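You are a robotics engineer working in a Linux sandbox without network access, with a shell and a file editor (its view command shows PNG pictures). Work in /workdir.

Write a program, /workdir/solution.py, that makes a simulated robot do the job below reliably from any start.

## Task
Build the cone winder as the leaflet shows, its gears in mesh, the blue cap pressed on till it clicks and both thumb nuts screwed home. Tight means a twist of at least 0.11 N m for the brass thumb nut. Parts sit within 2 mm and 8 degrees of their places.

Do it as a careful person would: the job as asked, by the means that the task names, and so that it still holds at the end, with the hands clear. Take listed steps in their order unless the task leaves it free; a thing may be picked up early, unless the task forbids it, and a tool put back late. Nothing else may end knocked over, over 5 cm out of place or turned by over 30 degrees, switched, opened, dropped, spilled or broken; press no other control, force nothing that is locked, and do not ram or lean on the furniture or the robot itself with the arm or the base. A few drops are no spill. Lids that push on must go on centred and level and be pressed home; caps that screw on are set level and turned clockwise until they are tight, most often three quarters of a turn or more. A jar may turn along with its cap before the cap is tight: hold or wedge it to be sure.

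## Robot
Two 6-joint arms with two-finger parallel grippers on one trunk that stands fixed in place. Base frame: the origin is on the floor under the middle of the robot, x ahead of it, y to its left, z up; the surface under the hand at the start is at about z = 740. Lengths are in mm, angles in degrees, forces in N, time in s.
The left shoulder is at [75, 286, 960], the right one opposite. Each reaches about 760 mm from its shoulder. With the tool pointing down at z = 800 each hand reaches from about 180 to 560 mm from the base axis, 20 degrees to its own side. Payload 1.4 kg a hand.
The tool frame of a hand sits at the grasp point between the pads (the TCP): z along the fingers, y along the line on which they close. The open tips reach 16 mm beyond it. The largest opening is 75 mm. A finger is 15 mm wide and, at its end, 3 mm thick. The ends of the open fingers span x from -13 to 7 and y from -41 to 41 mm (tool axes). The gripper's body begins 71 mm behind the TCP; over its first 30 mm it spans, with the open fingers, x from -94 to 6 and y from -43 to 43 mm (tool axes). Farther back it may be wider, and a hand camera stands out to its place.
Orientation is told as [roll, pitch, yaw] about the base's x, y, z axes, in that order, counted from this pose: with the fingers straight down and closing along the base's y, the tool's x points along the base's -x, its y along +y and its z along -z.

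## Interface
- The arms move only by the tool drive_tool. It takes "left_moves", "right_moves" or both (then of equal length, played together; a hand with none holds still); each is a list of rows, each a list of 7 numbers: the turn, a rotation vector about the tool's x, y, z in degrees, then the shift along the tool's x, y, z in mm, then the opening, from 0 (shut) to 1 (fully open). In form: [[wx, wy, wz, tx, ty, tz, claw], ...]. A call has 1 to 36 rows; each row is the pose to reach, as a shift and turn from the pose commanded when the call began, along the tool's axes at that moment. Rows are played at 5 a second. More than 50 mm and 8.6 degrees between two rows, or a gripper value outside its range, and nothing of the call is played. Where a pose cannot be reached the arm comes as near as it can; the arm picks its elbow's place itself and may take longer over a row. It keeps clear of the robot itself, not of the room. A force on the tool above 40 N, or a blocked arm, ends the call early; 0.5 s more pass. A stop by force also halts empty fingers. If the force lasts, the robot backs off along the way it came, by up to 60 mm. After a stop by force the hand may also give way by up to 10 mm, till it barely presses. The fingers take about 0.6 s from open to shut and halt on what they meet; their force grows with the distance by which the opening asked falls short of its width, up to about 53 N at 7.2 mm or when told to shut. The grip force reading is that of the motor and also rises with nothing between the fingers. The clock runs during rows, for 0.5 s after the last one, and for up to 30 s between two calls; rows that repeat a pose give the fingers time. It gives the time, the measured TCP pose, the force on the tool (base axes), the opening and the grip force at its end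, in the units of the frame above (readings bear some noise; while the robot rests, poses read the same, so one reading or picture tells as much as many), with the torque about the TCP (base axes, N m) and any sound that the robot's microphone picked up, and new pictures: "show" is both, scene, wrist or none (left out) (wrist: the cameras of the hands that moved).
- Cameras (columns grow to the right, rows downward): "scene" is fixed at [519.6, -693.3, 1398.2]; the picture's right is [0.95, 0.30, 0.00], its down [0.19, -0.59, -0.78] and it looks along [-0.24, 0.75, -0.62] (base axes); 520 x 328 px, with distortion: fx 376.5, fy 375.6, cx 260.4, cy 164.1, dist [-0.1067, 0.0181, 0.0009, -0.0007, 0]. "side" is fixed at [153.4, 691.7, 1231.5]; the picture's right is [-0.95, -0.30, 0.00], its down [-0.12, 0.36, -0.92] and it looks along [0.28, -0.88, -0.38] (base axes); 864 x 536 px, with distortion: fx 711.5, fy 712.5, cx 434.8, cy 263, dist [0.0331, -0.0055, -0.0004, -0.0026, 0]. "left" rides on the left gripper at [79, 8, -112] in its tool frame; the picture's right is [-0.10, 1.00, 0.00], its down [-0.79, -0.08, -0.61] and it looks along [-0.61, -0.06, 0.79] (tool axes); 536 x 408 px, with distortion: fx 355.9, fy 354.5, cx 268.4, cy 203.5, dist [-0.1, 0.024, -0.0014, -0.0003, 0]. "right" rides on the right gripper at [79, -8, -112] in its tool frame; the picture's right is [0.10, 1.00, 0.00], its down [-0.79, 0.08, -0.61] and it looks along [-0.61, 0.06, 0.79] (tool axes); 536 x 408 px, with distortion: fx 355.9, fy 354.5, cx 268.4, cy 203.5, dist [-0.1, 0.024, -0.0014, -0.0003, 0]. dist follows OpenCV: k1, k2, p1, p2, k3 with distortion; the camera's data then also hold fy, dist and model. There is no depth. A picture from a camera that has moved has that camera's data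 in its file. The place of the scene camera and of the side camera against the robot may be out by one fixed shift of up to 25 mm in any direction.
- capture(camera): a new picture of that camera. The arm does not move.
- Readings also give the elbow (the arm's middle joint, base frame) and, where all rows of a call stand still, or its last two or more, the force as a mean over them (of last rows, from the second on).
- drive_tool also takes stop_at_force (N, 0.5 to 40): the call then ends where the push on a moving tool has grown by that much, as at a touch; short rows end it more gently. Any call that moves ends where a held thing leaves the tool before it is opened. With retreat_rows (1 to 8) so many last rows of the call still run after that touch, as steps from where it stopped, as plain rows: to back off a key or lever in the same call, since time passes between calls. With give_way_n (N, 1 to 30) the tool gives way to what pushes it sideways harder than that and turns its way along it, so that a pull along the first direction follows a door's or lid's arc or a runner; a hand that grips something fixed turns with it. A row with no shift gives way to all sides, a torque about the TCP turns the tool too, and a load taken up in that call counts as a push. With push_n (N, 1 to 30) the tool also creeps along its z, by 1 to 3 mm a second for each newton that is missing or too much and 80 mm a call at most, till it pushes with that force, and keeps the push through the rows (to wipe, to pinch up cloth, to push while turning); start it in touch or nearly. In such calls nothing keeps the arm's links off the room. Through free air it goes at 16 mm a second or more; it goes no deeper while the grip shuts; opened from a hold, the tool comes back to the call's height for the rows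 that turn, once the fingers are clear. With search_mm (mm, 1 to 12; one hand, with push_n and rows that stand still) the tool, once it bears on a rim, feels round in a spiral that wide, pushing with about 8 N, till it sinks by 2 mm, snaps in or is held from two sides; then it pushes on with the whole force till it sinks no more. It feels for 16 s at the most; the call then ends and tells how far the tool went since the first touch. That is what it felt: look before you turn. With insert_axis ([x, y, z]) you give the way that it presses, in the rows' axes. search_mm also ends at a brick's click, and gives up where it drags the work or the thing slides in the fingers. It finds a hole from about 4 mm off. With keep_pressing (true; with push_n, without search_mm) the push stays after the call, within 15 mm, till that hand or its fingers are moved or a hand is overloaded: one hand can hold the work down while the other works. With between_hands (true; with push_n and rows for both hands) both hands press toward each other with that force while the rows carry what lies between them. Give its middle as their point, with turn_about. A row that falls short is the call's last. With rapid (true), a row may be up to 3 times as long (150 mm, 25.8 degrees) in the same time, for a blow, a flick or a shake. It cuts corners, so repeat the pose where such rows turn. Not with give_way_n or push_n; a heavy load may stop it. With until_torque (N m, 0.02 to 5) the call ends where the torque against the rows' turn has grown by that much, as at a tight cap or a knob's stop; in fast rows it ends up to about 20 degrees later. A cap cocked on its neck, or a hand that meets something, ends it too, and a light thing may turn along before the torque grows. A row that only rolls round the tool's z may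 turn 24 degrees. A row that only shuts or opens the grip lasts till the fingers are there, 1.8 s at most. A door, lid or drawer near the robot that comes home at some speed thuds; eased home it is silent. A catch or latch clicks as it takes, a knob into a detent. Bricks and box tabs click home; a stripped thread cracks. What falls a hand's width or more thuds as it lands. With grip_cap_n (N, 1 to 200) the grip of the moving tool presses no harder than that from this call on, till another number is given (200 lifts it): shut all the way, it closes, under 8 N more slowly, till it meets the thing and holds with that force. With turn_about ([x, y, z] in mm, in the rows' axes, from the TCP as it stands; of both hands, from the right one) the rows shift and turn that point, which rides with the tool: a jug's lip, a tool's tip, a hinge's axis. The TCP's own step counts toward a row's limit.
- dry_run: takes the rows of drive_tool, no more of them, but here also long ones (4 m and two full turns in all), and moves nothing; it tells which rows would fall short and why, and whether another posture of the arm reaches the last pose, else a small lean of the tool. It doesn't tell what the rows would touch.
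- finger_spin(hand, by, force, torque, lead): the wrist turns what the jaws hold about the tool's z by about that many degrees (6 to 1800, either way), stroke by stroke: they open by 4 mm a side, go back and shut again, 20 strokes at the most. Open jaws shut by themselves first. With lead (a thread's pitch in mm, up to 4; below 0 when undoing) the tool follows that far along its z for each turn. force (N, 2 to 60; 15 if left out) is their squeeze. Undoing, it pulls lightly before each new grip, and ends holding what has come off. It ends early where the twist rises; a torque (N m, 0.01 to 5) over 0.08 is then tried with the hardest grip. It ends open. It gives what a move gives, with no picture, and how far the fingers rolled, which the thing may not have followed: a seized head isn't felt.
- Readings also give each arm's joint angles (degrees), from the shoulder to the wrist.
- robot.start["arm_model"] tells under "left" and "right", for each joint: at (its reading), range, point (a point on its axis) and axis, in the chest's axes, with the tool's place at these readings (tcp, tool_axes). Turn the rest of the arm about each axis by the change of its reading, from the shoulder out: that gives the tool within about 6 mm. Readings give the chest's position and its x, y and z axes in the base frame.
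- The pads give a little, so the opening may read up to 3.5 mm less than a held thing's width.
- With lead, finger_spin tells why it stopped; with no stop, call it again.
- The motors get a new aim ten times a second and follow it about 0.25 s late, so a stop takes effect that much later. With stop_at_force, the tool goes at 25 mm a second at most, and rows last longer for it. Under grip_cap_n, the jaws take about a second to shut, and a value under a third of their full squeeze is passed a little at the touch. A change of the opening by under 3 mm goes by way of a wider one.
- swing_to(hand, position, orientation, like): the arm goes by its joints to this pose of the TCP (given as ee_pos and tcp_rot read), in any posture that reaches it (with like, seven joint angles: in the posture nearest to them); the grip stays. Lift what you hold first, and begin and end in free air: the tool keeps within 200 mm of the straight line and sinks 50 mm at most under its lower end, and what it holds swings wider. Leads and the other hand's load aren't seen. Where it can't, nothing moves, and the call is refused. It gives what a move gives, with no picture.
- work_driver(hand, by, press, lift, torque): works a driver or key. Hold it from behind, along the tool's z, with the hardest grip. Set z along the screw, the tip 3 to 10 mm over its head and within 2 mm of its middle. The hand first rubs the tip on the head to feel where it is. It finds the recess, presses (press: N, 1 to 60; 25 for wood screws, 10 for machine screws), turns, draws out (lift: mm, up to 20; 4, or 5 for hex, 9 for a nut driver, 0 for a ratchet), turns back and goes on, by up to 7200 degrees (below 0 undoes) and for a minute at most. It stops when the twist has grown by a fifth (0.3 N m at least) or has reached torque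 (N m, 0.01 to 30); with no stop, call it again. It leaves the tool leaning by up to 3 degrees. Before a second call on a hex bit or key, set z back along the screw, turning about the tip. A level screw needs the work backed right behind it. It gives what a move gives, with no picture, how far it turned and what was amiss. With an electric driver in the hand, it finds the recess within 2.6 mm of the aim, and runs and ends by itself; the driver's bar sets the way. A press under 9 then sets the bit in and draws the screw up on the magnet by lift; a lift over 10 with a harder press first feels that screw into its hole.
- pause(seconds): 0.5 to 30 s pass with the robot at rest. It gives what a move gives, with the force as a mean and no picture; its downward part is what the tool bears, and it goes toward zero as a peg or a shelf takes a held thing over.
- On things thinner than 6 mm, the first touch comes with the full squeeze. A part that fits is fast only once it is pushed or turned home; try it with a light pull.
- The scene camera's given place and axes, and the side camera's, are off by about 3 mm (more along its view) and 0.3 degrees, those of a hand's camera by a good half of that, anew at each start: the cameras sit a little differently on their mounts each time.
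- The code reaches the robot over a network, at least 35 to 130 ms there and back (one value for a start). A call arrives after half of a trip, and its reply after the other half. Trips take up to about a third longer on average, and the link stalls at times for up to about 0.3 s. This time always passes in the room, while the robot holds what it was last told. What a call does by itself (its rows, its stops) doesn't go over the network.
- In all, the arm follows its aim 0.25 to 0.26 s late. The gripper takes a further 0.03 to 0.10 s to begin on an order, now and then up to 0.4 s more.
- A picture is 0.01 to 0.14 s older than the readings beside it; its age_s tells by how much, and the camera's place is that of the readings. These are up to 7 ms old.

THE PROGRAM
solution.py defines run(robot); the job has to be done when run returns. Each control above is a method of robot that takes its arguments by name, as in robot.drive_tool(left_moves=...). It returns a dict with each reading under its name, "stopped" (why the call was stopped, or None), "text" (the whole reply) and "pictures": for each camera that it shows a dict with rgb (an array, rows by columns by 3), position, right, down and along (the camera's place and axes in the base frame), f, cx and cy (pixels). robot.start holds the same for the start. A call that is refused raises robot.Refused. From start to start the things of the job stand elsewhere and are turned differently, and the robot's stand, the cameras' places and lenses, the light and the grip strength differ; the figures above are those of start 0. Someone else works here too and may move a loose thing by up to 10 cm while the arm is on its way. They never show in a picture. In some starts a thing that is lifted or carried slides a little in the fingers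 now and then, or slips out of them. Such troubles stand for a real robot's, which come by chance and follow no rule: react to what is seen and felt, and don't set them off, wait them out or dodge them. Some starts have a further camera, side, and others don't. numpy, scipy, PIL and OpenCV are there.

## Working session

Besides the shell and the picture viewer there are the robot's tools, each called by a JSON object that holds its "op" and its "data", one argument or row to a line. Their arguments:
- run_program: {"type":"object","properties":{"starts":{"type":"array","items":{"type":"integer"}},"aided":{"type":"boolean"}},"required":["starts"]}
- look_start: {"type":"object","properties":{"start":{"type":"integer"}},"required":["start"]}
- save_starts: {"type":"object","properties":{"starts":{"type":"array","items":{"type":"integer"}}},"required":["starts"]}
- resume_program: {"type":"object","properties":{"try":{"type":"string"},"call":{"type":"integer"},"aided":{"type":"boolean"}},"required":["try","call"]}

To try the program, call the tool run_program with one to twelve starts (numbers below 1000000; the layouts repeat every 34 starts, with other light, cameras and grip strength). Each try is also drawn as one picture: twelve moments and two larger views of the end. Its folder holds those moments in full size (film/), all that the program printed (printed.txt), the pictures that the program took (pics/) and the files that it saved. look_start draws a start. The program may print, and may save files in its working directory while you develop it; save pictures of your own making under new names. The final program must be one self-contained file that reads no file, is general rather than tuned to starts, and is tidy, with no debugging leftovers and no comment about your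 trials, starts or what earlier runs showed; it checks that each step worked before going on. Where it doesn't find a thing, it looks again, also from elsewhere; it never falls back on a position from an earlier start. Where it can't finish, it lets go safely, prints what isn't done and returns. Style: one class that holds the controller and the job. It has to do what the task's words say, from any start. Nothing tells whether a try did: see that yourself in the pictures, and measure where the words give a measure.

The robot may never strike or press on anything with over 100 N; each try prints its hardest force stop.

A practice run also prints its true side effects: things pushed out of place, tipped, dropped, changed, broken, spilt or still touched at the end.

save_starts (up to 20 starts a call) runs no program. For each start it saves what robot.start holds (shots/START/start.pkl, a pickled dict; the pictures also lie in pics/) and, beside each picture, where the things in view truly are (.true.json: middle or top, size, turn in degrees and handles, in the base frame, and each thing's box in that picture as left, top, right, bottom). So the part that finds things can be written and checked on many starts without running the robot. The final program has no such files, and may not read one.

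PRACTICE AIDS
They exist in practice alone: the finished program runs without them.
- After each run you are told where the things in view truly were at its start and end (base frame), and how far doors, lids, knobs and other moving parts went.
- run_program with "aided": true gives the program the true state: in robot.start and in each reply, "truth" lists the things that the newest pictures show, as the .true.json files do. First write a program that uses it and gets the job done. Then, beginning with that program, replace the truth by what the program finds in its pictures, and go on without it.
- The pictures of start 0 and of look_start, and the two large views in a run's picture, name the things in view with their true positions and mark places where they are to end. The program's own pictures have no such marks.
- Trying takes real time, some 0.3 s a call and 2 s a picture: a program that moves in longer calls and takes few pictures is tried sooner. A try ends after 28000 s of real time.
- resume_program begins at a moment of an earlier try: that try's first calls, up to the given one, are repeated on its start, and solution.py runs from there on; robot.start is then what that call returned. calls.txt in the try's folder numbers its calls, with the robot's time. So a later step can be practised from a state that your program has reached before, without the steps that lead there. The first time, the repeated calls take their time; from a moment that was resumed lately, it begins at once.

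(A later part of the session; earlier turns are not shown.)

```bash
cd /workdir/dev; ls; wc -l src/*.py hook.py; cat build.py; cat x15.py; cat hook.py
```

```text
_sol.py
ba.pkl
ba.py
ba2.pkl
ba2.py
base.py
bases.pkl
brief.py
build.py
cal.py
cal0.pkl
cal2.py
cal3.py
calq.py
common.py
d0.txt
d1.txt
det0.pkl
det1.pkl
detect.py
dims.py
e_job_v1.bak
fing.py
holetest.py
hook.py
kin.py
lag.py
lag2.py
lag3.py
last.sh
lib.py
planall.py
replay.py
sheet.py
src
stiff.py
t1.py
t2.py
t3.py
t4.py
t5.py
tones.py
vis.py
x1.py
x10.py
x11.py
x12.py
x13.py
x14.py
x15.py
x2.py
x3.py
x4.py
x5.py
x6.py
x7.py
x8.py
x9.py
  249 src/a_geometry.py
  219 src/b_pictures.py
  159 src/c_models.py
  130 src/d_arms.py
  751 src/e_job.py
   90 hook.py
 1598 total
import glob,sys
def source(dev=None):
    s=''.join(open(f).read() for f in sorted(glob.glob('/workdir/dev/src/*.py')))
    if dev: s+='\n\n'+open('/workdir/dev/hook.py').read()+'\n\n'+open('/workdir/dev/'+dev).read()
    return s
if __name__=='__main__':
    open('/workdir/solution.py','w').write(source(*sys.argv[1:]))
def experiment(w):
    def fake(part, home): pass
    w.screw_home = fake
    w.begin(); w.checkpoint('survey')
    for name, step in w.steps().items():
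        w.note('STEP', name)
        try:
            step()
        except Trouble as t:
            w.note('FAILED', name, t); print('FAILED', name, t)
            return
        w.checkpoint(name.replace(' ', '_'))
    print('done', w.t)
import pickle, time, os, traceback, base64, zlib
np.set_printoptions(precision=1, suppress=True, linewidth=200)


RESUME = None


class Proxy:
    def __init__(s, robot, owner):
        s.r, s.o, s.start, s.Refused, s.n, s.log = robot, owner, robot.start, robot.Refused, 0, []

    def __getattr__(s, name):
        def call(**kw):
            s.o.flush()
            r = getattr(s.r, name)(**kw)
            s.n += 1
            s.log.append((name, kw, r))
            if 'truth' in r: s.o.truth = r['truth']
            if 'time' in r:
                s.o.t = r['time']
                extra = [l for l in r['text'].split('\n') if not l.startswith(('time', 'left_', 'right_', 'chest', 'left joints', 'right joints', 'truth'))]
                extra = [l[:110] for l in extra if not l.startswith('stops so far')]
                if extra or r.get('stopped'): s.o.note('  ROBOT', extra)
            return r
        return call


class Dev(WinderBuilder):
    def __init__(s, robot):
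        s.pending, s.count, s.t, s.truth, s.t0 = None, 0, 0, [], time.time()
        s.file = open('log.txt', 'w'); s.views = []
        if RESUME:
            s.robot = Proxy(robot, s); s.restore('/workdir/runs/%s/ck_%s.pkl' % RESUME); s.reply = robot.start
        else:
            super().__init__(Proxy(robot, s))

    def note(s, *things):
        text = ' '.join('%.2f' % t if isinstance(t, (float, np.floating)) else str(t) for t in things)
        s.file.write('[%d %.0f/%.0f] %s\n' % (s.robot.n, s.t, time.time() - s.t0, text)); s.file.flush()

    def look(s, arm, *a, **k):
        v = super().look(arm, *a, **k)
        s.count += 1; s.pending = v; v.call = len(s.robot.log) - 1; f = getattr(v, 'base_fit', None)
        s.note('  look', s.count, arm.side[0], v.tool[:3, 3], 'h%.1f t%.1f' % (heading_of(v.tool), tilt_of(v.tool)),
               *(('base', v.on_base, f.support, int(f.count), offset(s.base, f.pose), 'sd', np.sqrt(np.diag(f.spread))[:3]) if f else ()))
        return v

    def flush(s):
        v, s.pending = s.pending, None
        if v is None: return
        s.views.append(dict(n=s.count, call=v.call, lens=v.lens, eye=v.eye, tool=v.tool, gap=v.gap, side=v.arm.side, on_base=v.on_base, base=s.base, truth=s.truth, blockers=v.blockers,
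            parts=[(p.kind.name, p.pose) for p in s.parts], held=(v.arm.held.part.kind.name, v.tool @ v.arm.held.pose) if v.arm.held else None))
        im = cv2.resize(v.smooth, None, fx=2, fy=2, interpolation=cv2.INTER_CUBIC)
        im = np.clip(255 * (np.maximum(im, 0) / 255.) ** .7, 0, 255).astype(np.uint8)
        things = [(m, p, (0, 255, 255)) for m, p in s.standing()]
        if v.arm.held: things.append((v.arm.held.part.kind.model, v.tool @ v.arm.held.pose, (255, 0, 255)))
        for m, p, col in things:
            others = [h for mm, pp, _ in things if pp is not p for h in placed(mm.hulls, pp)]
            for u in sight(v, m, p, others).pixels: cv2.circle(im, tuple(np.int32(np.round(u * 2 + .5))), 1, col, -1)
        im = np.ascontiguousarray(im[::-1, ::-1, ::-1]); cv2.putText(im, str(s.count), (5, 30), 0, 1, (0, 0, 255), 2)
        cv2.imwrite('v%03d.jpg' % s.count, im)

    def true_of(s, kind):
        key = {'small gear': 'small', 'brass gear': 'brass g', 'large gear': 'large', 'crank': 'crank', 'cone plate': 'cone p', 'blue cap': 'blue', 'cone': 'winding', 'thumb nut': 'brass t', 'yarn guide': 'yarn'}[kind.name]
        return 'T' + ';'.join('%d,%d,%d y%d t%d f%d' % (*t['centre'], t['yaw'], t['tilt'], t['foot_top_z'][0]) for t in s.truth if t['name'].startswith(key))

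    def checkpoint(s, name):
        state = {k: v for k, v in s.__dict__.items() if k not in ('robot', 'file', 'pending', 'reply', 't0', 'truth', 'views') and not callable(v)}
        kinds = [p.kind for p in s.parts]; state['calls'] = s.robot.n
        for p in s.parts: p.kind = None
        pickle.dump(state, open('ck_%s.pkl' % name, 'wb'))
        for p, k in zip(s.parts, kinds): p.kind = k
        s.note('CHECKPOINT', name)

    def restore(s, path):
        s.__dict__.update(pickle.load(open(path, 'rb')))
        for p, k in zip(s.parts, KINDS): p.kind = k
        s.robot.n = s.calls if 'calls' in s.__dict__ else 0



def run(robot):
    w = Dev(robot)
    try:
        experiment(w)
    except Exception:
        print(traceback.format_exc()[-1500:]); w.note(traceback.format_exc())
    w.flush()
    pickle.dump((robot.start, w.robot.log), open('log.pkl', 'wb'))
    pickle.dump(w.views, open('views.pkl', 'wb'))
```

```bash
cd /workdir/dev; cat src/a_geometry.py src/b_pictures.py
```

```text
"""Builds the cone winder with two soft arms, guided by the cameras on the hands.

Lengths are in mm and angles in degrees. Poses are 4 x 4 matrices in the robot's base frame.
"""
from types import SimpleNamespace as Record

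import cv2
import numpy as np
from scipy.spatial import ConvexHull


# ---------------------------------------------------------------- rigid motions

def turn(vector):
    """Rotation matrix of a rotation vector."""
    return cv2.Rodrigues(np.radians(np.asarray(vector, float)))[0]


def turn_of(matrix):
    """Rotation vectors of rotation matrices."""
    axis = (matrix[..., [2, 0, 1], [1, 2, 0]] - matrix[..., [1, 2, 0], [2, 0, 1]]) / 2
    sine = np.linalg.norm(axis, axis=-1, keepdims=True)
    cosine = (np.trace(matrix, axis1=-2, axis2=-1)[..., None] - 1) / 2
    return axis / np.maximum(sine, 1e-12) * np.degrees(np.arctan2(sine, cosine))


def frame(place=(0, 0, 0), axes=None):
    pose = np.eye(4)
    pose[:3, 3] = place
    if axes is not None:
        left, _, right = np.linalg.svd(axes)
        pose[:3, :3] = left @ right
    return pose


def upright(place=(0, 0, 0), yaw=0.0):
    return frame(place, turn([0, 0, yaw]))


def inverse(pose):
    return np.linalg.inv(pose)


def carry(pose, points):
    return np.asarray(points, float) @ pose[:3, :3].T + pose[:3, 3]


def nudge(pose, step):
    """The pose shifted by step[:3] and turned about its own origin by step[3:], along the outer axes."""
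    return frame(pose[:3, 3] + step[:3], turn(step[3:]) @ pose[:3, :3])


def offset(pose, other):
    """The step that nudges pose to other."""
    rotation = other[..., :3, :3] @ np.swapaxes(pose[..., :3, :3], -1, -2)
    return np.concatenate([other[..., :3, 3] - pose[..., :3, 3], turn_of(rotation)], -1)


def raised(pose, height):
    return frame((0, 0, height)) @ pose


def turned(pose, point, yaw):
    """The pose turned about the vertical through a point."""
    return upright(point, yaw) @ frame(-np.asarray(point, float)) @ pose


def yaw_of(pose):
    return np.degrees(np.arctan2(pose[1, 0] - pose[0, 1], pose[0, 0] + pose[1, 1]))


def lean_of(pose):
    return np.degrees(np.arccos(np.clip(pose[2, 2], -1, 1)))


def wrap(angle, period=360.0):
    return (angle + period / 2) % period - period / 2


def spread_of(*sigmas):
    return np.diag(np.square(np.array(sigmas, float)))


# ---------------------------------------------------------------- shapes

def circle(count):
    angles = np.arange(count) * 2 * np.pi / count
    return np.c_[np.cos(angles), np.sin(angles)]


def hull(points):
    """Half spaces, as rows (normal, offset), whose meet is the convex hull of the points."""
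    return np.unique(ConvexHull(points).equations.round(4), axis=0)


def prism(foot, top, low, high):
    return np.r_[np.c_[foot, np.full(len(foot), low)], np.c_[top, np.full(len(top), high)]]


def drum(radius, low, high, top=None, at=(0, 0), rims=(True, True), sign=0, trust=1.0):
    """An upright cylinder or cone. sign tells if it is redder (1) or less red (-1) than what lies around it."""
    top = radius if top is None else top
    return Record(kind="drum", radius=radius, top=top, low=low, high=high, at=np.array(at, float), rims=rims, sign=sign,
                  trust=trust, corners=prism(at + radius * circle(14), at + top * circle(14), low, high))


def block(half_x, half_y, low, high, at=(0, 0), rounded=False, sign=0, trust=1.0):
    """An upright box. A rounded one shows no edges but its silhouette."""
    outline = np.array(at, float) + np.array([[1, -1], [1, 1], [-1, 1], [-1, -1]]) * [half_x, half_y]
    return Record(kind="block", half=np.array([half_x, half_y]), at=np.array(at, float), outline=outline, low=low,
                  high=high, rounded=rounded, sign=sign, trust=trust, corners=prism(outline, outline, low, high))


def teeth(count, flank, high):
    """A gear rim with a tooth along x. flank lists the radius and half width of a tooth from its root to its tip."""
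    side = np.array([(radius, -half) for radius, half in flank] + flank[::-1])
    outline = np.vstack([side @ turn([0, 0, 360 * k / count])[:2, :2].T for k in range(count)])
    root = flank[0][0] * circle(14)
    return Record(kind="teeth", count=count, outline=outline, radius=flank[-1][0], top=flank[-1][0], at=np.zeros(2), low=0.0,
                  high=high, rounded=False, sign=0, trust=1.0, corners=prism(root, root, 0, high))


def mark(solid):
    """Only the top outline of a solid: a hole's mouth or a flat patch."""
    solid.corners = None
    return solid


def line(points, outward):
    """A free edge through the points."""
    points = np.array(points, float)
    return Record(kind="line", points=points, outward=np.tile(outward, (len(points) - 1, 1)), sign=0, trust=1.0,
                  corners=None)


def shape(*solids):
    return Record(solids=solids, hulls=[hull(solid.corners) for solid in solids if solid.corners is not None])


def strokes(starts, ends, outward, spacing, sign):
    """Sample straight edges. Each row holds a point, its tangent, the outward direction and the sign."""
    lengths = np.linalg.norm(ends - starts, axis=1)
    counts = np.maximum(np.round(lengths / spacing), 1).astype(int)
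    index = np.repeat(np.arange(len(starts)), counts)
    share = (np.arange(len(index)) - np.repeat(np.cumsum(counts) - counts, counts) + 0.5) / counts[index]
    along = (ends - starts)[index]
    return np.c_[starts[index] + along * share[:, None], along / counts[index, None], outward[index],
                 np.broadcast_to(sign, len(starts))[index]]


def drum_edges(solid, eye, spacing):
    toward = eye[:2] - solid.at
    distance = max(np.linalg.norm(toward), 1e-6)
    bulk = solid.corners is not None
    taper = (solid.top - solid.radius) / max(solid.high - solid.low, 1e-6)
    limit = (solid.radius + taper * (eye[2] - solid.low)) / distance
    rows = []
    for radius, height, shown, open_to_eye in ((solid.radius, solid.low, solid.rims[0] and bulk, eye[2] < solid.low),
                                               (solid.top, solid.high, solid.rims[1], eye[2] > solid.high)):
        if shown:
            out = circle(max(10, int(2 * np.pi * radius / spacing)))
            facing = (out @ toward / distance > limit) & bulk
            flat = np.zeros(len(out))
            along = out[:, ::-1] * [-1, 1] * 2 * np.pi * radius / len(out)
            rim = np.c_[solid.at + radius * out, flat + height, along, flat, out, flat,
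                        np.where(facing & open_to_eye, 0, solid.sign)]
            rows.append(rim[facing | open_to_eye])
    if bulk and abs(limit) < 1:
        angles = np.arctan2(toward[1], toward[0]) + np.array([-1, 1]) * np.arccos(limit)
        out = np.c_[np.cos(angles), np.sin(angles)]
        ends = prism(solid.at + solid.radius * out, solid.at + solid.top * out, solid.low, solid.high)
        rows.append(strokes(ends[:2], ends[2:], np.c_[out, [0, 0]], spacing, solid.sign))
    return rows


def outline_edges(solid, eye, spacing):
    here, after = solid.outline, np.roll(solid.outline, -1, axis=0)
    out = np.c_[after[:, 1] - here[:, 1], here[:, 0] - after[:, 0], np.zeros(len(here))]
    out /= np.linalg.norm(out, axis=1)[:, None]
    facing = (((eye[:2] - here) * out[:, :2]).sum(1) > 0) & (solid.corners is not None)
    low, high = np.split(prism(here, here, solid.low, solid.high), 2)
    rows = []
    for level, open_to_eye in ((high, eye[2] > solid.high), (low, eye[2] < solid.low and solid.corners is not None)):
        shown = facing ^ open_to_eye if solid.rounded else facing | open_to_eye
        if open_to_eye or solid.kind == "block":
            sign = np.where(facing & open_to_eye, 0, solid.sign)
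            rows.append(strokes(level[shown], np.roll(level, -1, axis=0)[shown], out[shown], spacing, sign[shown]))
    if solid.kind == "teeth":
        facing &= np.minimum(np.hypot(*here.T), np.hypot(*after.T)) > solid.radius - 0.01
    if not solid.rounded:
        before = np.roll(facing, 1)
        seen = facing | before
        back = np.where(facing[:, None], np.roll(out, 1, axis=0), out)
        rows.append(strokes(low[seen], high[seen], back[seen], spacing, np.where(facing & before, 0, solid.sign)[seen]))
    return rows


def hidden(points, eye, hulls, skin=0.0):
    """Which of the points have one of the hulls, grown by skin, between them and the eye."""
    covered = np.zeros(len(points), bool)
    for planes in hulls:
        near = points @ planes[:, :3].T + planes[:, 3] - skin
        far = planes[:, :3] @ eye + planes[:, 3] - skin
        close = ~((near > 0) & (far > 0)).any(1)
        if close.any():
            near = near[close]
            crossing = near / np.where(np.abs(near - far) < 1e-9, 1e-9, near - far)
            covered[close] |= np.where(near > 0, crossing, 0).max(1) < np.where(far > 0, crossing, 1).min(1)
    return covered


def edges(model, eye, spacing):
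    """The edge samples of a shape that an eye (in the shape's own frame) sees, each with its solid's trust."""
    rows = [np.zeros((0, 11))]
    for solid in model.solids:
        if solid.kind == "line":
            found = [strokes(solid.points[:-1], solid.points[1:], solid.outward, spacing, solid.sign)]
        else:
            found = (drum_edges if solid.kind == "drum" else outline_edges)(solid, eye, spacing)
        rows += [np.c_[some, np.full(len(some), solid.trust)] for some in found]
    rows = np.vstack(rows)
    return rows[~hidden(rows[:, :3], eye, model.hulls, -0.3)]


def placed(hulls, pose):
    """Hulls of a shape, taken to where the shape stands."""
    back = inverse(pose)
    return [planes @ back for planes in hulls]


def distance_over(model, points):
    """How far points (in an upright shape's frame) stay from the shape and from all that lies under it."""
    least = np.full(points.shape[:-1], np.inf)
    for solid in model.solids:
        if solid.corners is None:
            continue
        flat = points[..., :2] - solid.at
        if solid.kind == "block":
            beyond = np.abs(flat) - solid.half
            aside = np.linalg.norm(np.maximum(beyond, 0), axis=-1) + np.minimum(beyond.max(-1), 0)
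        else:
            radius = np.interp(points[..., 2], (solid.low, solid.high), (solid.radius, solid.top))
            aside = np.hypot(flat[..., 0], flat[..., 1]) - radius
        above = points[..., 2] - solid.high
        outside = np.hypot(np.maximum(aside, 0), np.maximum(above, 0))
        least = np.minimum(least, outside + np.minimum(np.maximum(aside, above), 0))
    return least


# ---------------------------------------------------------------- pictures

def make_view(picture, eye, blockers=()):
    """A picture with its camera's pose, and the hulls that stand in front of the scene."""
    lens = [float(v) for v in (picture["f"], picture["fy"], picture["cx"], picture["cy"], *picture["dist"][:4])]
    smooth = cv2.GaussianBlur(picture["rgb"].astype(np.float32), (0, 0), 0.7)
    return Record(smooth=smooth, lens=lens, eye=eye, blockers=list(blockers), tones=None, ridges=None)


def project(view, points):
    """Pixels of points; those that lie behind the camera or far outside the picture come out negative."""
    local = (points - view.eye[:3, 3].astype(points.dtype)) @ view.eye[:3, :3].astype(points.dtype)
    depth = np.maximum(local[..., 2], 1e-3)
    x, y = np.clip(local[..., 0] / depth, -2, 2), np.clip(local[..., 1] / depth, -2, 2)
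    fx, fy, cx, cy, k1, k2, p1, p2 = view.lens
    square = x * x + y * y
    gain = 1 + square * (k1 + k2 * square)
    u = fx * (x * gain + 2 * p1 * x * y + p2 * (square + 2 * x * x)) + cx
    v = fy * (y * gain + 2 * p2 * x * y + p1 * (square + 2 * y * y)) + cy
    return np.where((square < 2)[..., None], np.stack([u, v], -1), -1000)


def in_picture(view, pixels, margin=3):
    height, width = view.smooth.shape[:2]
    u, v = pixels[..., 0], pixels[..., 1]
    return (u > margin) & (u < width - 1 - margin) & (v > margin) & (v < height - 1 - margin)


def visible(view, points, blockers=()):
    shown = in_picture(view, project(view, points))
    shown[shown] = ~hidden(points[shown], view.eye[:3, 3], [*view.blockers, *blockers])
    return shown


def sample(image, pixels, method=cv2.INTER_LINEAR):
    """The image's values at rows of pixels; zero outside the picture."""
    pixels = np.ascontiguousarray(pixels, np.float32)
    return np.concatenate([cv2.remap(image, pixels[k:k + 30000], None, method) for k in range(0, len(pixels), 30000)])


def sight(view, model, pose, blockers=(), apart=4.0):
    """The visible edge samples of a shape at a pose, with their pixels and outward normals in the picture."""
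    eye = view.eye[:3, 3]
    rows = edges(model, carry(inverse(pose), eye), apart * np.linalg.norm(eye - pose[:3, 3]) / view.lens[0])
    points = carry(pose, rows[:, :3])
    pixels = project(view, points)
    along = (project(view, points + 0.05 * rows[:, 3:6] @ pose[:3, :3].T) - pixels) / 0.05
    out = project(view, points + 0.1 * rows[:, 6:9] @ pose[:3, :3].T) - pixels
    length = np.linalg.norm(along, axis=1)
    normals = along[:, ::-1] * [1, -1] / np.maximum(length, 1e-9)[:, None]
    normals *= np.where((normals * out).sum(1) < 0, -1, 1)[:, None]
    keep = in_picture(view, pixels) & ~hidden(points, eye, view.blockers, 0.8) & ~hidden(points, eye, blockers, -0.3)
    return Record(local=rows[keep, :3], sign=rows[keep, 9], pixels=pixels[keep], normals=normals[keep],
                  weight=(np.minimum(length / apart, 1) * rows[:, 10])[keep], share=keep.sum() / max(len(keep), 1))


def find_edges(view, seen, reach):
    """For each edge sample, the offset along its normal and the merit of the best edge within reach."""
    steps = np.arange(-reach - 1.5, reach + 1.6, 0.5)
    across = seen.pixels[:, None] + seen.normals[:, None] * steps[:, None]
    along = (seen.normals[:, ::-1] * [1, -1])[:, None]
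    corner = np.array(view.smooth.shape[1::-1]) - 3
    profile = sum(sample(view.smooth, np.clip(across + k * along, 1, corner), cv2.INTER_CUBIC) for k in (-1, 0, 1)) / 3
    change = profile[:, 4:] - profile[:, :-4]
    level = (profile[:, 4:] + profile[:, :-4]).mean(2) / 2
    strength = np.linalg.norm(change, axis=2) * (change[..., 0] * seen.sign[:, None] <= 0)
    before, middle, after = strength[:, :-2], strength[:, 1:-1], strength[:, 2:]
    shift = steps[3:-3] + 0.25 * (before - after) / np.minimum(before - 2 * middle + after, -1e-6)
    contrast = middle / (level[:, 1:-1] + 30)
    merit = contrast ** 2 / (contrast ** 2 + 0.12 ** 2) * ((middle >= before) & (middle > after))
    best = np.argmax(np.sqrt(contrast) * merit * np.exp(-np.square(steps[3:-3] / reach)), axis=1)
    rows = np.arange(len(best))
    return np.clip(shift[rows, best], -reach, reach), merit[rows, best]


def fit(view, model, prior, spread, reaches=(6, 4, 2.5, 2), blockers=(), start=None):
    """Fit a shape's pose to the edges of a picture, given a prior pose with its 6 x 6 covariance.

    support is the share of the visible outline that lies on edges, count the number of such samples.
    """
    prior_weight = np.linalg.inv(spread)
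    pose = prior if start is None else start
    result = Record(pose=pose, spread=spread, support=0.0, count=0.0, share=0.0, surprise=0.0)
    for reach in reaches:
        seen = sight(view, model, pose, blockers)
        if len(seen.local) < 6:
            break
        shift, merit = find_edges(view, seen, reach)
        target = seen.pixels + seen.normals * shift[:, None]
        arms = seen.local @ pose[:3, :3].T
        moved = project(view, (pose[:3, 3] + arms)[:, None] + 0.05 * np.eye(3)) - seen.pixels[:, None]
        slope = (moved * seen.normals[:, None]).sum(2) / 0.05
        slope = np.c_[slope, np.radians(np.cross(arms, slope))]
        for scale in (reach / 2, reach / 3, reach / 4, reach / 4):
            miss = ((target - project(view, carry(pose, seen.local))) * seen.normals).sum(1)
            trust = merit * seen.weight / (1 + (miss / scale) ** 2) ** 2 / max(0.7, scale) ** 2
            weight = slope.T @ (slope * trust[:, None]) + prior_weight
            pose = nudge(pose, np.linalg.solve(weight, slope.T @ (trust * miss) + prior_weight @ offset(pose, prior)))
        count = (merit * seen.weight * np.exp(-np.square(miss))).sum()
        step = offset(prior, pose)
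        result = Record(pose=pose, spread=np.linalg.inv(weight), support=count / seen.weight.sum(), count=count,
                        share=seen.share, surprise=step @ prior_weight @ step)
    return result


def best_fit(view, model, priors, spread, reaches=(4, 2.5, 2), blockers=()):
    return max((fit(view, model, prior, spread, reaches, blockers) for prior in priors), key=lambda result: result.support)


def turn_square(view, gear, pose, blockers):
    """A gear's pose turned by as many teeth as bring its square onto the edges of a picture."""
    rim, _, square = gear.model.solids[:3]
    poses = [pose @ upright(yaw=wrap(360 * tooth / rim.count, 180)) for tooth in range(int(rim.count * gear.period / 360))]
    return max(poses, key=lambda pose: fit(view, shape(square), pose, spread_of(0.5, 0.5, 0.5, 0.1, 0.1, 0.3), (2, 2),
                                           blockers).support)


def ridges(view):
    """Per pixel, the direction of an edge as a vector of doubled angle, of a length up to 1 for a clear edge."""
    if view.ridges is None:
        across, down = (cv2.Sobel(view.smooth, cv2.CV_32F, *order) / 4 / (view.smooth.mean(2, keepdims=True) + 30)
                        for order in ((1, 0), (0, 1)))
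        xx, xy, yy = (across * across).sum(2), (across * down).sum(2), (down * down).sum(2)
        field = np.dstack([xx - yy, 2 * xy]) / (xx + yy + 0.15 ** 2)[..., None]
        view.ridges = cv2.GaussianBlur(field.astype(np.float32), (0, 0), 0.7)
    return view.ridges


def match(view, model, pose, shifts, blockers=()):
    """How well a shape's outline lies on edges, for the pose moved by each of the shifts."""
    seen = sight(view, model, pose, blockers, apart=5.0)
    if len(seen.local) < 6:
        return np.zeros(len(shifts))
    some = slice(None, None, len(seen.local) // 120 + 1)
    (x, y), weight = seen.normals[some].T, seen.weight[some]
    points = carry(pose, seen.local[some]).astype(np.float32) + shifts[:, None].astype(np.float32)
    field = sample(ridges(view), project(view, points))
    return (field[..., 0] @ (weight * (x * x - y * y)) + field[..., 1] @ (weight * 2 * x * y)) / weight.sum()


def tones(view):
    """Per pixel, the brightness and two colour ratios as logarithms, counted from those of the table."""
    if view.tones is None:
        mix = np.array([[1 / 3, 1, 0], [1 / 3, -1, 1], [1 / 3, 0, -1]], np.float32)
        image = np.log(view.smooth + 10) @ mix
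        points = table_grid(*middle_and_half(BENCH), 8)
        points = points[visible(view, points)]
        values = sample(image, project(view, points)[:, None])[:, 0] if len(points) > 50 else image.reshape(-1, 3)
        warm = values[:, 1] + values[:, 2] > np.percentile(values[:, 1] + values[:, 2], 30)
        view.tones = image - np.median(values[warm], axis=0)
    return view.tones


def table_grid(middle, half, step):
    x, y = np.meshgrid(*[np.arange(-reach, reach + 1e-6, step) + at for at, reach in zip(middle, half)])
    return np.c_[x.ravel(), y.ravel(), np.full(x.size, TABLE)]


def tone_at(view, kind, places):
    """The colour that a part's top would show at each of the places."""
    radius, height = kind.patch
    points = (places[:, None] + np.c_[radius * circle(7), np.full(7, height)]).astype(np.float32)
    return np.median(sample(tones(view), project(view, points)), axis=1)


def tone_miss(view, kind, places):
    return np.square((tone_at(view, kind, places) - kind.tone[0]) / kind.tone[1]).sum(1)


def candidates(view, kind, middle, half, stances, count):
    """Poses within a rectangle of the table at which colour and outline suggest a part, with their colour misses."""
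    step = kind.grain * np.clip(np.linalg.norm(view.eye[:3, 3] - [*middle, TABLE]) / view.lens[0], 0.5, 1.0)
    places = table_grid(middle, half, step)
    places = places[visible(view, places + [0, 0, kind.patch[1]])]
    if not len(places):
        return []
    misses = tone_miss(view, kind, places)
    likely = np.argsort(misses)[:min(int((misses < 25).sum()), 150000 // len(stances))]
    places, misses = places[likely], misses[likely]
    scores = np.zeros((len(places), len(stances)))
    cells = np.unique(places[:, :2] // 70, axis=0, return_inverse=True)[1].ravel()
    for cell in np.unique(cells):
        inside = cells == cell
        centre = places[inside].mean(0)
        for column, stance in enumerate(stances):
            scores[inside, column] = match(view, kind.model, frame(centre) @ stance, places[inside] - centre)
    best = scores.max(1, initial=-1) - 0.005 * misses
    found = []
    while len(found) < count and best.max(initial=0) > 0:
        index = np.argmax(best)
        found.append((frame(places[index]) @ stances[np.argmax(scores[index])], misses[index]))
        best[np.linalg.norm(places - places[index], axis=1) < 12] = -1
    return found


def search_part(view, kind, middle, half, blockers=(), count=3):
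    """Fits of a part that stands on the table within a rectangle, the best first."""
    stances = [upright(yaw=yaw) for yaw in kind.yaws]
    found = []
    for pose, miss in candidates(view, kind, middle, half, stances, count):
        slack = np.linalg.norm(view.eye[:3, 3] - pose[:3, 3]) / 300
        result = fit(view, kind.model, pose, spread_of(6, 6, 3 * slack, slack, slack, 8), (4, 3, 2, 2), blockers)
        result.score = result.support * min(1, 0.3 + result.share) - 0.008 * miss
        found.append(result)
    return sorted(found, key=lambda result: -result.score)


def search_base(view):
    """The best fit of the base anywhere on the table, for a camera that may be several degrees off."""
    stances = [upright((0, 0, lift), yaw) for yaw in (-6, -3, 0, 3, 6) for lift in (-24, -12, 0, 12, 24)]
    fits = [fit(view, BASE.model, pose, spread_of(20, 20, 20, 4, 4, 4), (12, 8, 6, 4, 3, 2))
            for pose, _ in candidates(view, BASE, *middle_and_half(BENCH), stances, 6)]
    return max(fits, key=lambda result: result.support * result.count, default=None)


def middle_and_half(bounds):
    return np.mean(bounds, axis=1), np.ptp(bounds, axis=1) / 2
```

```bash
cd /workdir/dev; cat src/c_models.py src/d_arms.py
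```

```text
# ---------------------------------------------------------------- the winder

TABLE = 740.0
BENCH = ((205, 720), (-440, 300))
PLATE = 13.7
LEFT_SHAFT = Record(at=(0, 53.5), top=74.6)
MIDDLE_SHAFT = Record(at=(0, -7.35), top=44.2)
SPINDLE = Record(at=(0, -45.5), top=135.2)
TAB = Record(at=(-42.25, -86.45), top=29.0)
SHAFTS = (LEFT_SHAFT, MIDDLE_SHAFT, SPINDLE)
WASHER = 15.3
GEAR_SEAT = 15.9
SQUARE_SEAT = 50.0
CONE_SEAT = 62.1
PITCH = 1.25


def part_kind(name, solids, patch, tone, grip=None, period=360.0, yaws=(0,), grain=1.5):
    """A kind of part. Its frame lies at its foot, on the axis of its hole.

    patch is the radius and height of a ring on its top and tone the mean and spread of the colour seen there.
    period is the turn after which it fits again, yaws are the turns at which it is sought.
    """
    return Record(name=name, model=shape(*solids), height=max(solid.high for solid in solids), patch=patch,
                  tone=np.array(tone), grip=grip, period=period, yaws=yaws, grain=grain)


def grip(width, floor, at=(0, 0), yaws=None):
    """Where a part is held: its width there, the height of the finger tips, and the turns that flats allow."""
    return Record(width=width, floor=floor, at=at, yaws=yaws)


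def bore(height, radius=4.1):
    return mark(drum(radius, 0, height))


BASE = part_kind(
    "base",
    [block(59.8, 104.95, PLATE - 12, PLATE - 2.35, at=(0, -2.75), rounded=True, sign=-1, trust=0.5),
     mark(block(6.17, 37.9, 0, PLATE, at=(-49.2, 17.3), sign=1)),
     block(3.0, 7.03, PLATE, TAB.top, at=TAB.at, trust=0.4),
     *[mark(drum(3.8, 0, PLATE + 0.5, at=at, sign=1, trust=0.6))
       for at in ((-50.25, 92.6), (50.25, 92.6), (50.25, -98.6), (-50.25, -48.4))],
     *[mark(drum(10.15, 0, WASHER, at=shaft.at, sign=1)) for shaft in SHAFTS],
     *[drum(3.95, WASHER, shaft.top, at=shaft.at, rims=(False, False), trust=0.4) for shaft in SHAFTS]],
    patch=(32, PLATE), tone=((-0.45, -0.31, -0.2), (0.25, 0.045, 0.04)), grain=3.0)
SMALL_GEAR = part_kind(
    "small gear",
    [teeth(12, [(11.6, 2.0), (15, 1.7), (17.2, 0.7)], 9.4), drum(11.1, 9.4, 32.6), block(7.72, 7.72, 32.6, 42.8),
     bore(42.8, 4.0)],
    patch=(6, 25), tone=((-0.16, -0.11, -0.21), (0.25, 0.03, 0.045)),
    grip=grip(22.2, 13), period=90, yaws=np.arange(0, 90, 7.5))
BRASS_GEAR = part_kind(
    "brass gear",
    [teeth(18, [(19.1, 2.0), (22.5, 1.67), (24.8, 0.77)], 8.9), drum(10.1, 8.9, 17.9), bore(17.9)],
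    patch=(15, 9), tone=((-0.35, 0.06, 0.27), (0.35, 0.03, 0.07)),
    grip=grip(20.2, 10.5), period=20, yaws=(0, 5, 10, 15))
LARGE_GEAR = part_kind(
    "large gear",
    [teeth(30, [(34.1, 1.96), (37.5, 1.66), (39.8, 0.76)], 9.5), drum(12.1, 9.5, 33.8), block(7.8, 7.8, 33.8, 45.0),
     bore(45.0)],
    patch=(27, 9.5), tone=((-0.4, 0.58, -0.23), (0.3, 0.09, 0.05)),
    grip=grip(24.2, 13), period=180, yaws=(0, 3, 6, 9))
CRANK = part_kind(
    "crank",
    [block(13.05, 13.05, 0, 11.8), mark(block(8.35, 8.35, 0, 11.8)), block(23.8, 9.0, 0, 8.0, at=(-36.85, 0)),
     drum(8.55, 8, 47.1, at=(-50.3, 0), rims=(True, False)),
     drum(8.55, 47.1, 52.5, 4.8, at=(-50.3, 0), rims=(False, True))],
    patch=(11, 11.8), tone=((-0.62, -0.14, -0.26), (0.2, 0.03, 0.04)),
    grip=grip(17.1, 14, at=(-50.3, 0)), yaws=np.arange(0, 360, 5))
CONE_PLATE = part_kind(
    "cone plate", [drum(26.0, 0, 12.2), mark(block(8.2, 8.2, 0, 12.2))],
    patch=(18, 12), tone=((-0.4, 0.13, 0.02), (0.3, 0.025, 0.035)),
    grip=grip(52, 3), period=90, yaws=np.arange(0, 90, 10))
CAP = part_kind(
    "blue cap", [drum(8.5, 0, 12.8)],
    patch=(4, 12.8), tone=((-0.2, -0.45, -0.72), (0.3, 0.07, 0.08)), grip=grip(17, 3), period=0)
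CONE = part_kind(
    "cone", [drum(20.15, 0, 12.4, rims=(True, False)), drum(20.15, 12.4, 60, 12.1, rims=(False, True)), bore(60, 4.7)],
    patch=(6, 35), tone=((0.08, 0.025, 0.05), (0.25, 0.035, 0.03)), grip=grip(40, 3), period=0)
NUT = part_kind(
    "thumb nut",
    [drum(10.5, 0, 5.2, rims=(True, False), trust=0.6), drum(13.4, 5.2, 14, rims=(True, False)),
     drum(13.4, 14, 14.8, 12.6, rims=(False, True)), bore(14.8, 4.65)],
    patch=(9, 14.8), tone=((-0.14, 0.05, 0.31), (0.35, 0.03, 0.08)), grip=grip(26, 4), period=0)
GUIDE = part_kind(
    "yarn guide",
    [block(15, 10.8, 0, 17.3), drum(5.2, 17.3, 75, rims=(True, False)), block(9.5, 3.5, 75, 93.5, trust=0.0)],
    patch=(9, 17), tone=((-0.62, -0.29, -0.21), (0.2, 0.05, 0.04)),
    grip=grip(10.4, 42, yaws=(-8, 0, 8, 172, 180, 188)), period=180, yaws=np.arange(0, 180, 10))
KINDS = (LARGE_GEAR, CAP, CONE_PLATE, BRASS_GEAR, CRANK, GUIDE, SMALL_GEAR, CONE, NUT, NUT)
SLAB = shape(block(120, 435, 0, 882, at=(52, 0)))


# ---------------------------------------------------------------- the hand

PAD = np.array([1.4, 0.0, 10.0])
WIDEST = 75.0


def finger_outline(gap):
    """The silhouette of both fingers, as the hand's own camera sees them."""
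    back = np.array([[6.8, 2.76, 13], [6.8, 5.06, 0], [6.8, 6.96, -11], [6.8, 9.24, -17], [6.8, 20.56, -44]])
    front = np.array([[-14, -0.27, 4], [-26, 0.38, -10], [-42, 1.73, -26]])
    tip = np.array([[6.8, 0.5, 14.43], [6.8, 1.7, 14.43]])
    return shape(*[line((points + [0, gap / 2, 0]) * [1, side, 1], np.array(outward) * [1, side, 1])
                   for side in (-1, 1) for points, outward in ((back, (0, 1, 0)), (front, (0, -1, 0)), (tip, (0, 0, 1)))])


def box_corners(xs, ys, zs):
    return np.array([(x, y, z) for x in xs for y in ys for z in zs], float)


def hand_hulls(gap):
    """The fingers and the palm, in the tool's frame."""
    finger = np.array([[6.8, 0, 16], [6.8, 2.3, 16], [-4, 0, 16], [-4, 2.3, 16], [6.8, 0, -10], [6.8, 23.5, -48],
                       [6.8, 23.5, -62], [6.8, 3, -62], [-45, 2, -28], [-45, 3, -62], [-45, 15, -62]])
    fingers = [(finger + [0, gap / 2, 0]) * [1, side, 1] for side in (-1, 1)]
    return [hull(points) for points in (*fingers, box_corners((-94, 8), (-50, 50), (-58, -100)))]


def hand_points(gap):
    """Points on the hand's surface in the tool's frame: those of the fingers and those of its body."""
    fingers = []
    for z in np.linspace(16, -62, 17):
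        front = np.interp(z, (-58, -43, -30, -20, 0, 16), (-94, -67, -47, -35, -17, -4))
        thick = np.interp(z, (-48, -12, 0, 16), (23.5, 7.2, 5.0, 2.3))
        share = np.linspace(0, 1, int((6.8 - front) / 8) + 3)
        fingers += [(6.8 + (front - 6.8) * k, thick + (min(thick, 5 + 8 * (z < -50)) - thick) * k, z) for k in share]
        fingers += [(6.8, 0, z), (front, 0, z), (6.8, thick / 2, z)]
    fingers = np.vstack([(np.array(fingers) + [0, gap / 2, 0]) * [1, side, 1] for side in (-1, 1)])
    across = np.linspace(-43, 43, 13)
    body = [box_corners((7, -4, -15, -75, -85, -94), across, [-62]), box_corners(range(-69, -15, 7), across, [-71]),
            box_corners((7, -94), across, (-80, -101)), box_corners((-20, -45, -70), (-43, 43), (-85, -101)),
            box_corners((-15, -73, -125), (-29, 0, 29), (-140, -190)), box_corners(range(0, 70, 10), [0], [-120]),
            box_corners((68, 88, 108), (-22, 0, 22), (-104, -122, -142))]
    return fingers, np.vstack(body)


def hand_pose(point, yaw, tilt):
    """The tool's pose with the pads' middle at a point, heading along yaw and the fingers tilted outward."""
    axes = turn([0, 0, yaw]) @ turn([0, -tilt, 0]) @ np.diag([-1.0, 1.0, -1.0])
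    return frame(np.asarray(point, float) - axes @ PAD, axes)


def grip_pose(kind, pose, yaw, tilt):
    """The tool's pose that holds a part which stands at a pose."""
    lowest = 6 * np.cos(np.radians(tilt)) + 5.4 * np.sin(np.radians(tilt))
    return hand_pose(carry(pose, [*kind.grip.at, 0]) + [0, 0, kind.grip.floor + lowest], yaw, tilt)


def heading_of(tool):
    return np.degrees(np.arctan2(-tool[0, 1], tool[1, 1]))


def tilt_of(tool):
    return np.degrees(np.arctan2(tool[2, 0], -tool[2, 2]))


# ---------------------------------------------------------------- the arms

JOINTS = [0, 1, 3, 4, 5, 6]
FRICTION = np.array([0.22, 0.65, 0.55, 0.4, 0.3, 0.27])
LINK_MASSES = np.array([0, 1.2, 1.0, 0.45, 0.4, 0.7])
# The errors of an arm, as mean and spread: joint zeros, sag per N m, backlash, the tool's seat,
# the arm's own place, and a last small error that changes with the posture.
ERROR_MEAN = np.r_[np.zeros(6), 0, 0, 0, 0.6, 0.2, 0, -0.2, 0, 0, 0, -0.1, -0.05, np.zeros(15)]
LOCAL_SPREAD = np.r_[[0.5] * 3, [0.12] * 3]
ERROR_SPREAD = np.r_[[2.0] * 6, 0.01, 0.1, 0.15, 0.4, 0.4, 0.01, 0.12, 0.03, 0.05, 0.05, 0.1, 0.1,
                     [0.8] * 3, [0.2] * 3, 20, 20, 1.5, LOCAL_SPREAD]


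def read_pose(reply, side):
    roll, pitch, yaw = reply[side + "_tcp_rot"]
    axes = turn([0, 0, yaw]) @ turn([0, pitch, 0]) @ turn([roll, 0, 0]) @ np.diag([-1.0, 1.0, -1.0])
    return frame(reply[side + "_ee_pos"], axes)


def camera_pose(picture):
    return frame(picture["position"], np.c_[picture["right"], picture["down"], picture["along"]])


def make_arm(start, side):
    model = start["arm_model"][side]
    points, axes = np.array(model["point"])[JOINTS], np.array(model["axis"])[JOINTS]
    axes /= np.linalg.norm(axes, axis=1)[:, None]
    twists = np.zeros((6, 4, 4))
    twists[:, :3, :3] = np.cross(np.eye(3), axes[:, None])
    twists[:, :3, 3] = np.cross(points, axes)
    reading = read_pose(start, side)
    mount = inverse(reading) @ camera_pose(start["pictures"][side])
    return Record(side=side, outward=1 if side == "left" else -1, points=points, axes=axes, twists=twists,
                  chest=frame(start["chest position"], np.transpose(start["chest axes"])),
                  zero=np.array(model["at"])[JOINTS], limits=np.array(model["range"])[JOINTS],
                  flange=frame(model["tcp"], np.transpose(model["tool_axes"])), given_mount=mount, mount=mount,
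                  joints=np.array(model["at"])[JOINTS], command=reading, sides=np.zeros(6), sag=np.zeros(6), opening=WIDEST,
                  gap=WIDEST, errors=ERROR_MEAN.copy(), spread=spread_of(*ERROR_SPREAD), last_look=np.zeros(6),
                  calibrated=False, parked=False, held=None)


def forward(arm, joints):
    """The tool's pose for joint angles (or arrays of them), with the joints' places and axes."""
    motion = np.broadcast_to(arm.chest, np.shape(joints)[:-1] + (4, 4))
    angles = np.radians(joints - arm.zero)[..., None, None]
    points, axes = [], []
    for k, twist in enumerate(arm.twists):
        points.append(motion[..., :3, :3] @ arm.points[k] + motion[..., :3, 3])
        axes.append(motion[..., :3, :3] @ arm.axes[k])
        angle = angles[..., k, :, :]
        motion = motion @ (np.eye(4) + np.sin(angle) * twist + (1 - np.cos(angle)) * (twist @ twist))
    return motion @ arm.flange, np.stack(points, -2), np.stack(axes, -2)


def solve(arm, poses, joints=None):
    """Joint angles that bring the tool to the poses, or as near as it gets."""
    if joints is None:
        place = poses[..., :2, 3] - arm.points[0, :2]
        bearing = np.degrees(np.arctan2(place[..., 1], place[..., 0]))
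        roll = wrap(bearing - np.degrees(np.arctan2(-poses[..., 0, 1], poses[..., 1, 1])))
        joints = np.stack(np.broadcast_arrays(bearing, 35.0, 90.0, 35.0, 90.0, roll), -1)
    for _ in range(25):
        tools, points, axes = forward(arm, joints)
        miss = offset(tools, poses) * [1, 1, 1, 4, 4, 4]
        if np.abs(miss).max() < 0.005:
            break
        slope = np.concatenate([np.radians(np.cross(axes, tools[..., None, :3, 3] - points)), 4 * axes], -1)
        step = np.linalg.solve(slope @ np.swapaxes(slope, -1, -2) + 0.01 * np.eye(6), slope @ miss[..., None])[..., 0]
        joints = joints + step * 20 / np.maximum(np.abs(step).max(-1, keepdims=True), 20)
        joints[..., 2] = np.maximum(joints[..., 2], 18)
    return joints


def weight_torques(arm, joints):
    tools, points, axes = forward(arm, joints)
    middles = points.copy()
    middles[..., 1:3, :] = (points[..., 1:3, :] + points[..., 2:4, :]) / 2
    middles[..., 3:5, :] = points[..., 4:6, :]
    middles[..., 5, :] = (tools @ [-35, 0, -110, 1])[..., :3]
    borne = np.triu(np.ones((6, 6))) * LINK_MASSES
    levers = borne @ middles - borne.sum(1)[:, None] * points
    return (axes * np.cross(levers, [0, 0, -9.81e-3])).sum(-1)


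def small_motions(steps):
    poses = np.zeros(steps.shape[:-1] + (4, 4)) + np.eye(4)
    cross = np.cross(np.eye(3), np.radians(steps[..., None, 3:]))
    poses[..., :3, :3] += cross + cross @ cross / 2
    poses[..., :3, 3] = steps[..., :3]
    return poses


def true_tool(arm, joints=None, sides=None, errors=None):
    """Where the tool truly is when the joints read so, after moving toward these sides."""
    joints = arm.joints if joints is None else joints
    sides = arm.sides if sides is None else sides
    errors = arm.errors if errors is None else errors
    bent = joints + errors[..., :6] + errors[..., 6:12] * weight_torques(arm, joints) + errors[..., 12:18] * sides
    tools = forward(arm, bent)[0] @ small_motions(errors[..., 18:24] + errors[..., 27:33])
    tools[..., :3, 3] += errors[..., 24:27]
    return tools


def aim(arm, poses, sides=0.0, joints=None):
    """The joint readings at which the tool truly has the poses."""
    joints = solve(arm, poses, joints)
    for _ in range(2):
        joints = solve(arm, poses @ inverse(true_tool(arm, joints, sides)) @ forward(arm, joints)[0], joints)
    return joints


def strain(arm, poses):
    """A cost for each pose that grows as the arm nears its full stretch or a joint's end; above 100 out of reach."""
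    joints = aim(arm, poses)
    points = forward(arm, joints)[1]
    full = np.linalg.norm(np.diff(arm.points[1:4], axis=0), axis=1).sum()
    stretch = np.linalg.norm(points[..., 3, :] - points[..., 1, :], axis=-1) / full
    room = np.minimum(joints - arm.limits[:, 0], arm.limits[:, 1] - joints).min(-1)
    missed = np.abs(offset(true_tool(arm, joints, 0.0), poses)).max(-1) > 0.5
    return (np.interp(stretch, (0.9, 0.96, 0.985, 0.99), (0, 1, 5, 200)) + np.interp(room, (3, 5, 15), (200, 3, 0))
            + 200 * missed)


def between(start, end, step_mm=45.0, step_deg=8.0):
    """Evenly spaced poses from after start up to end."""
    step = offset(start, end)
    count = max(1, int(np.ceil(max(np.linalg.norm(step[:3]) / step_mm, np.linalg.norm(step[3:]) / step_deg))))
    return [nudge(start, step * k / count) for k in range(1, count + 1)]
```

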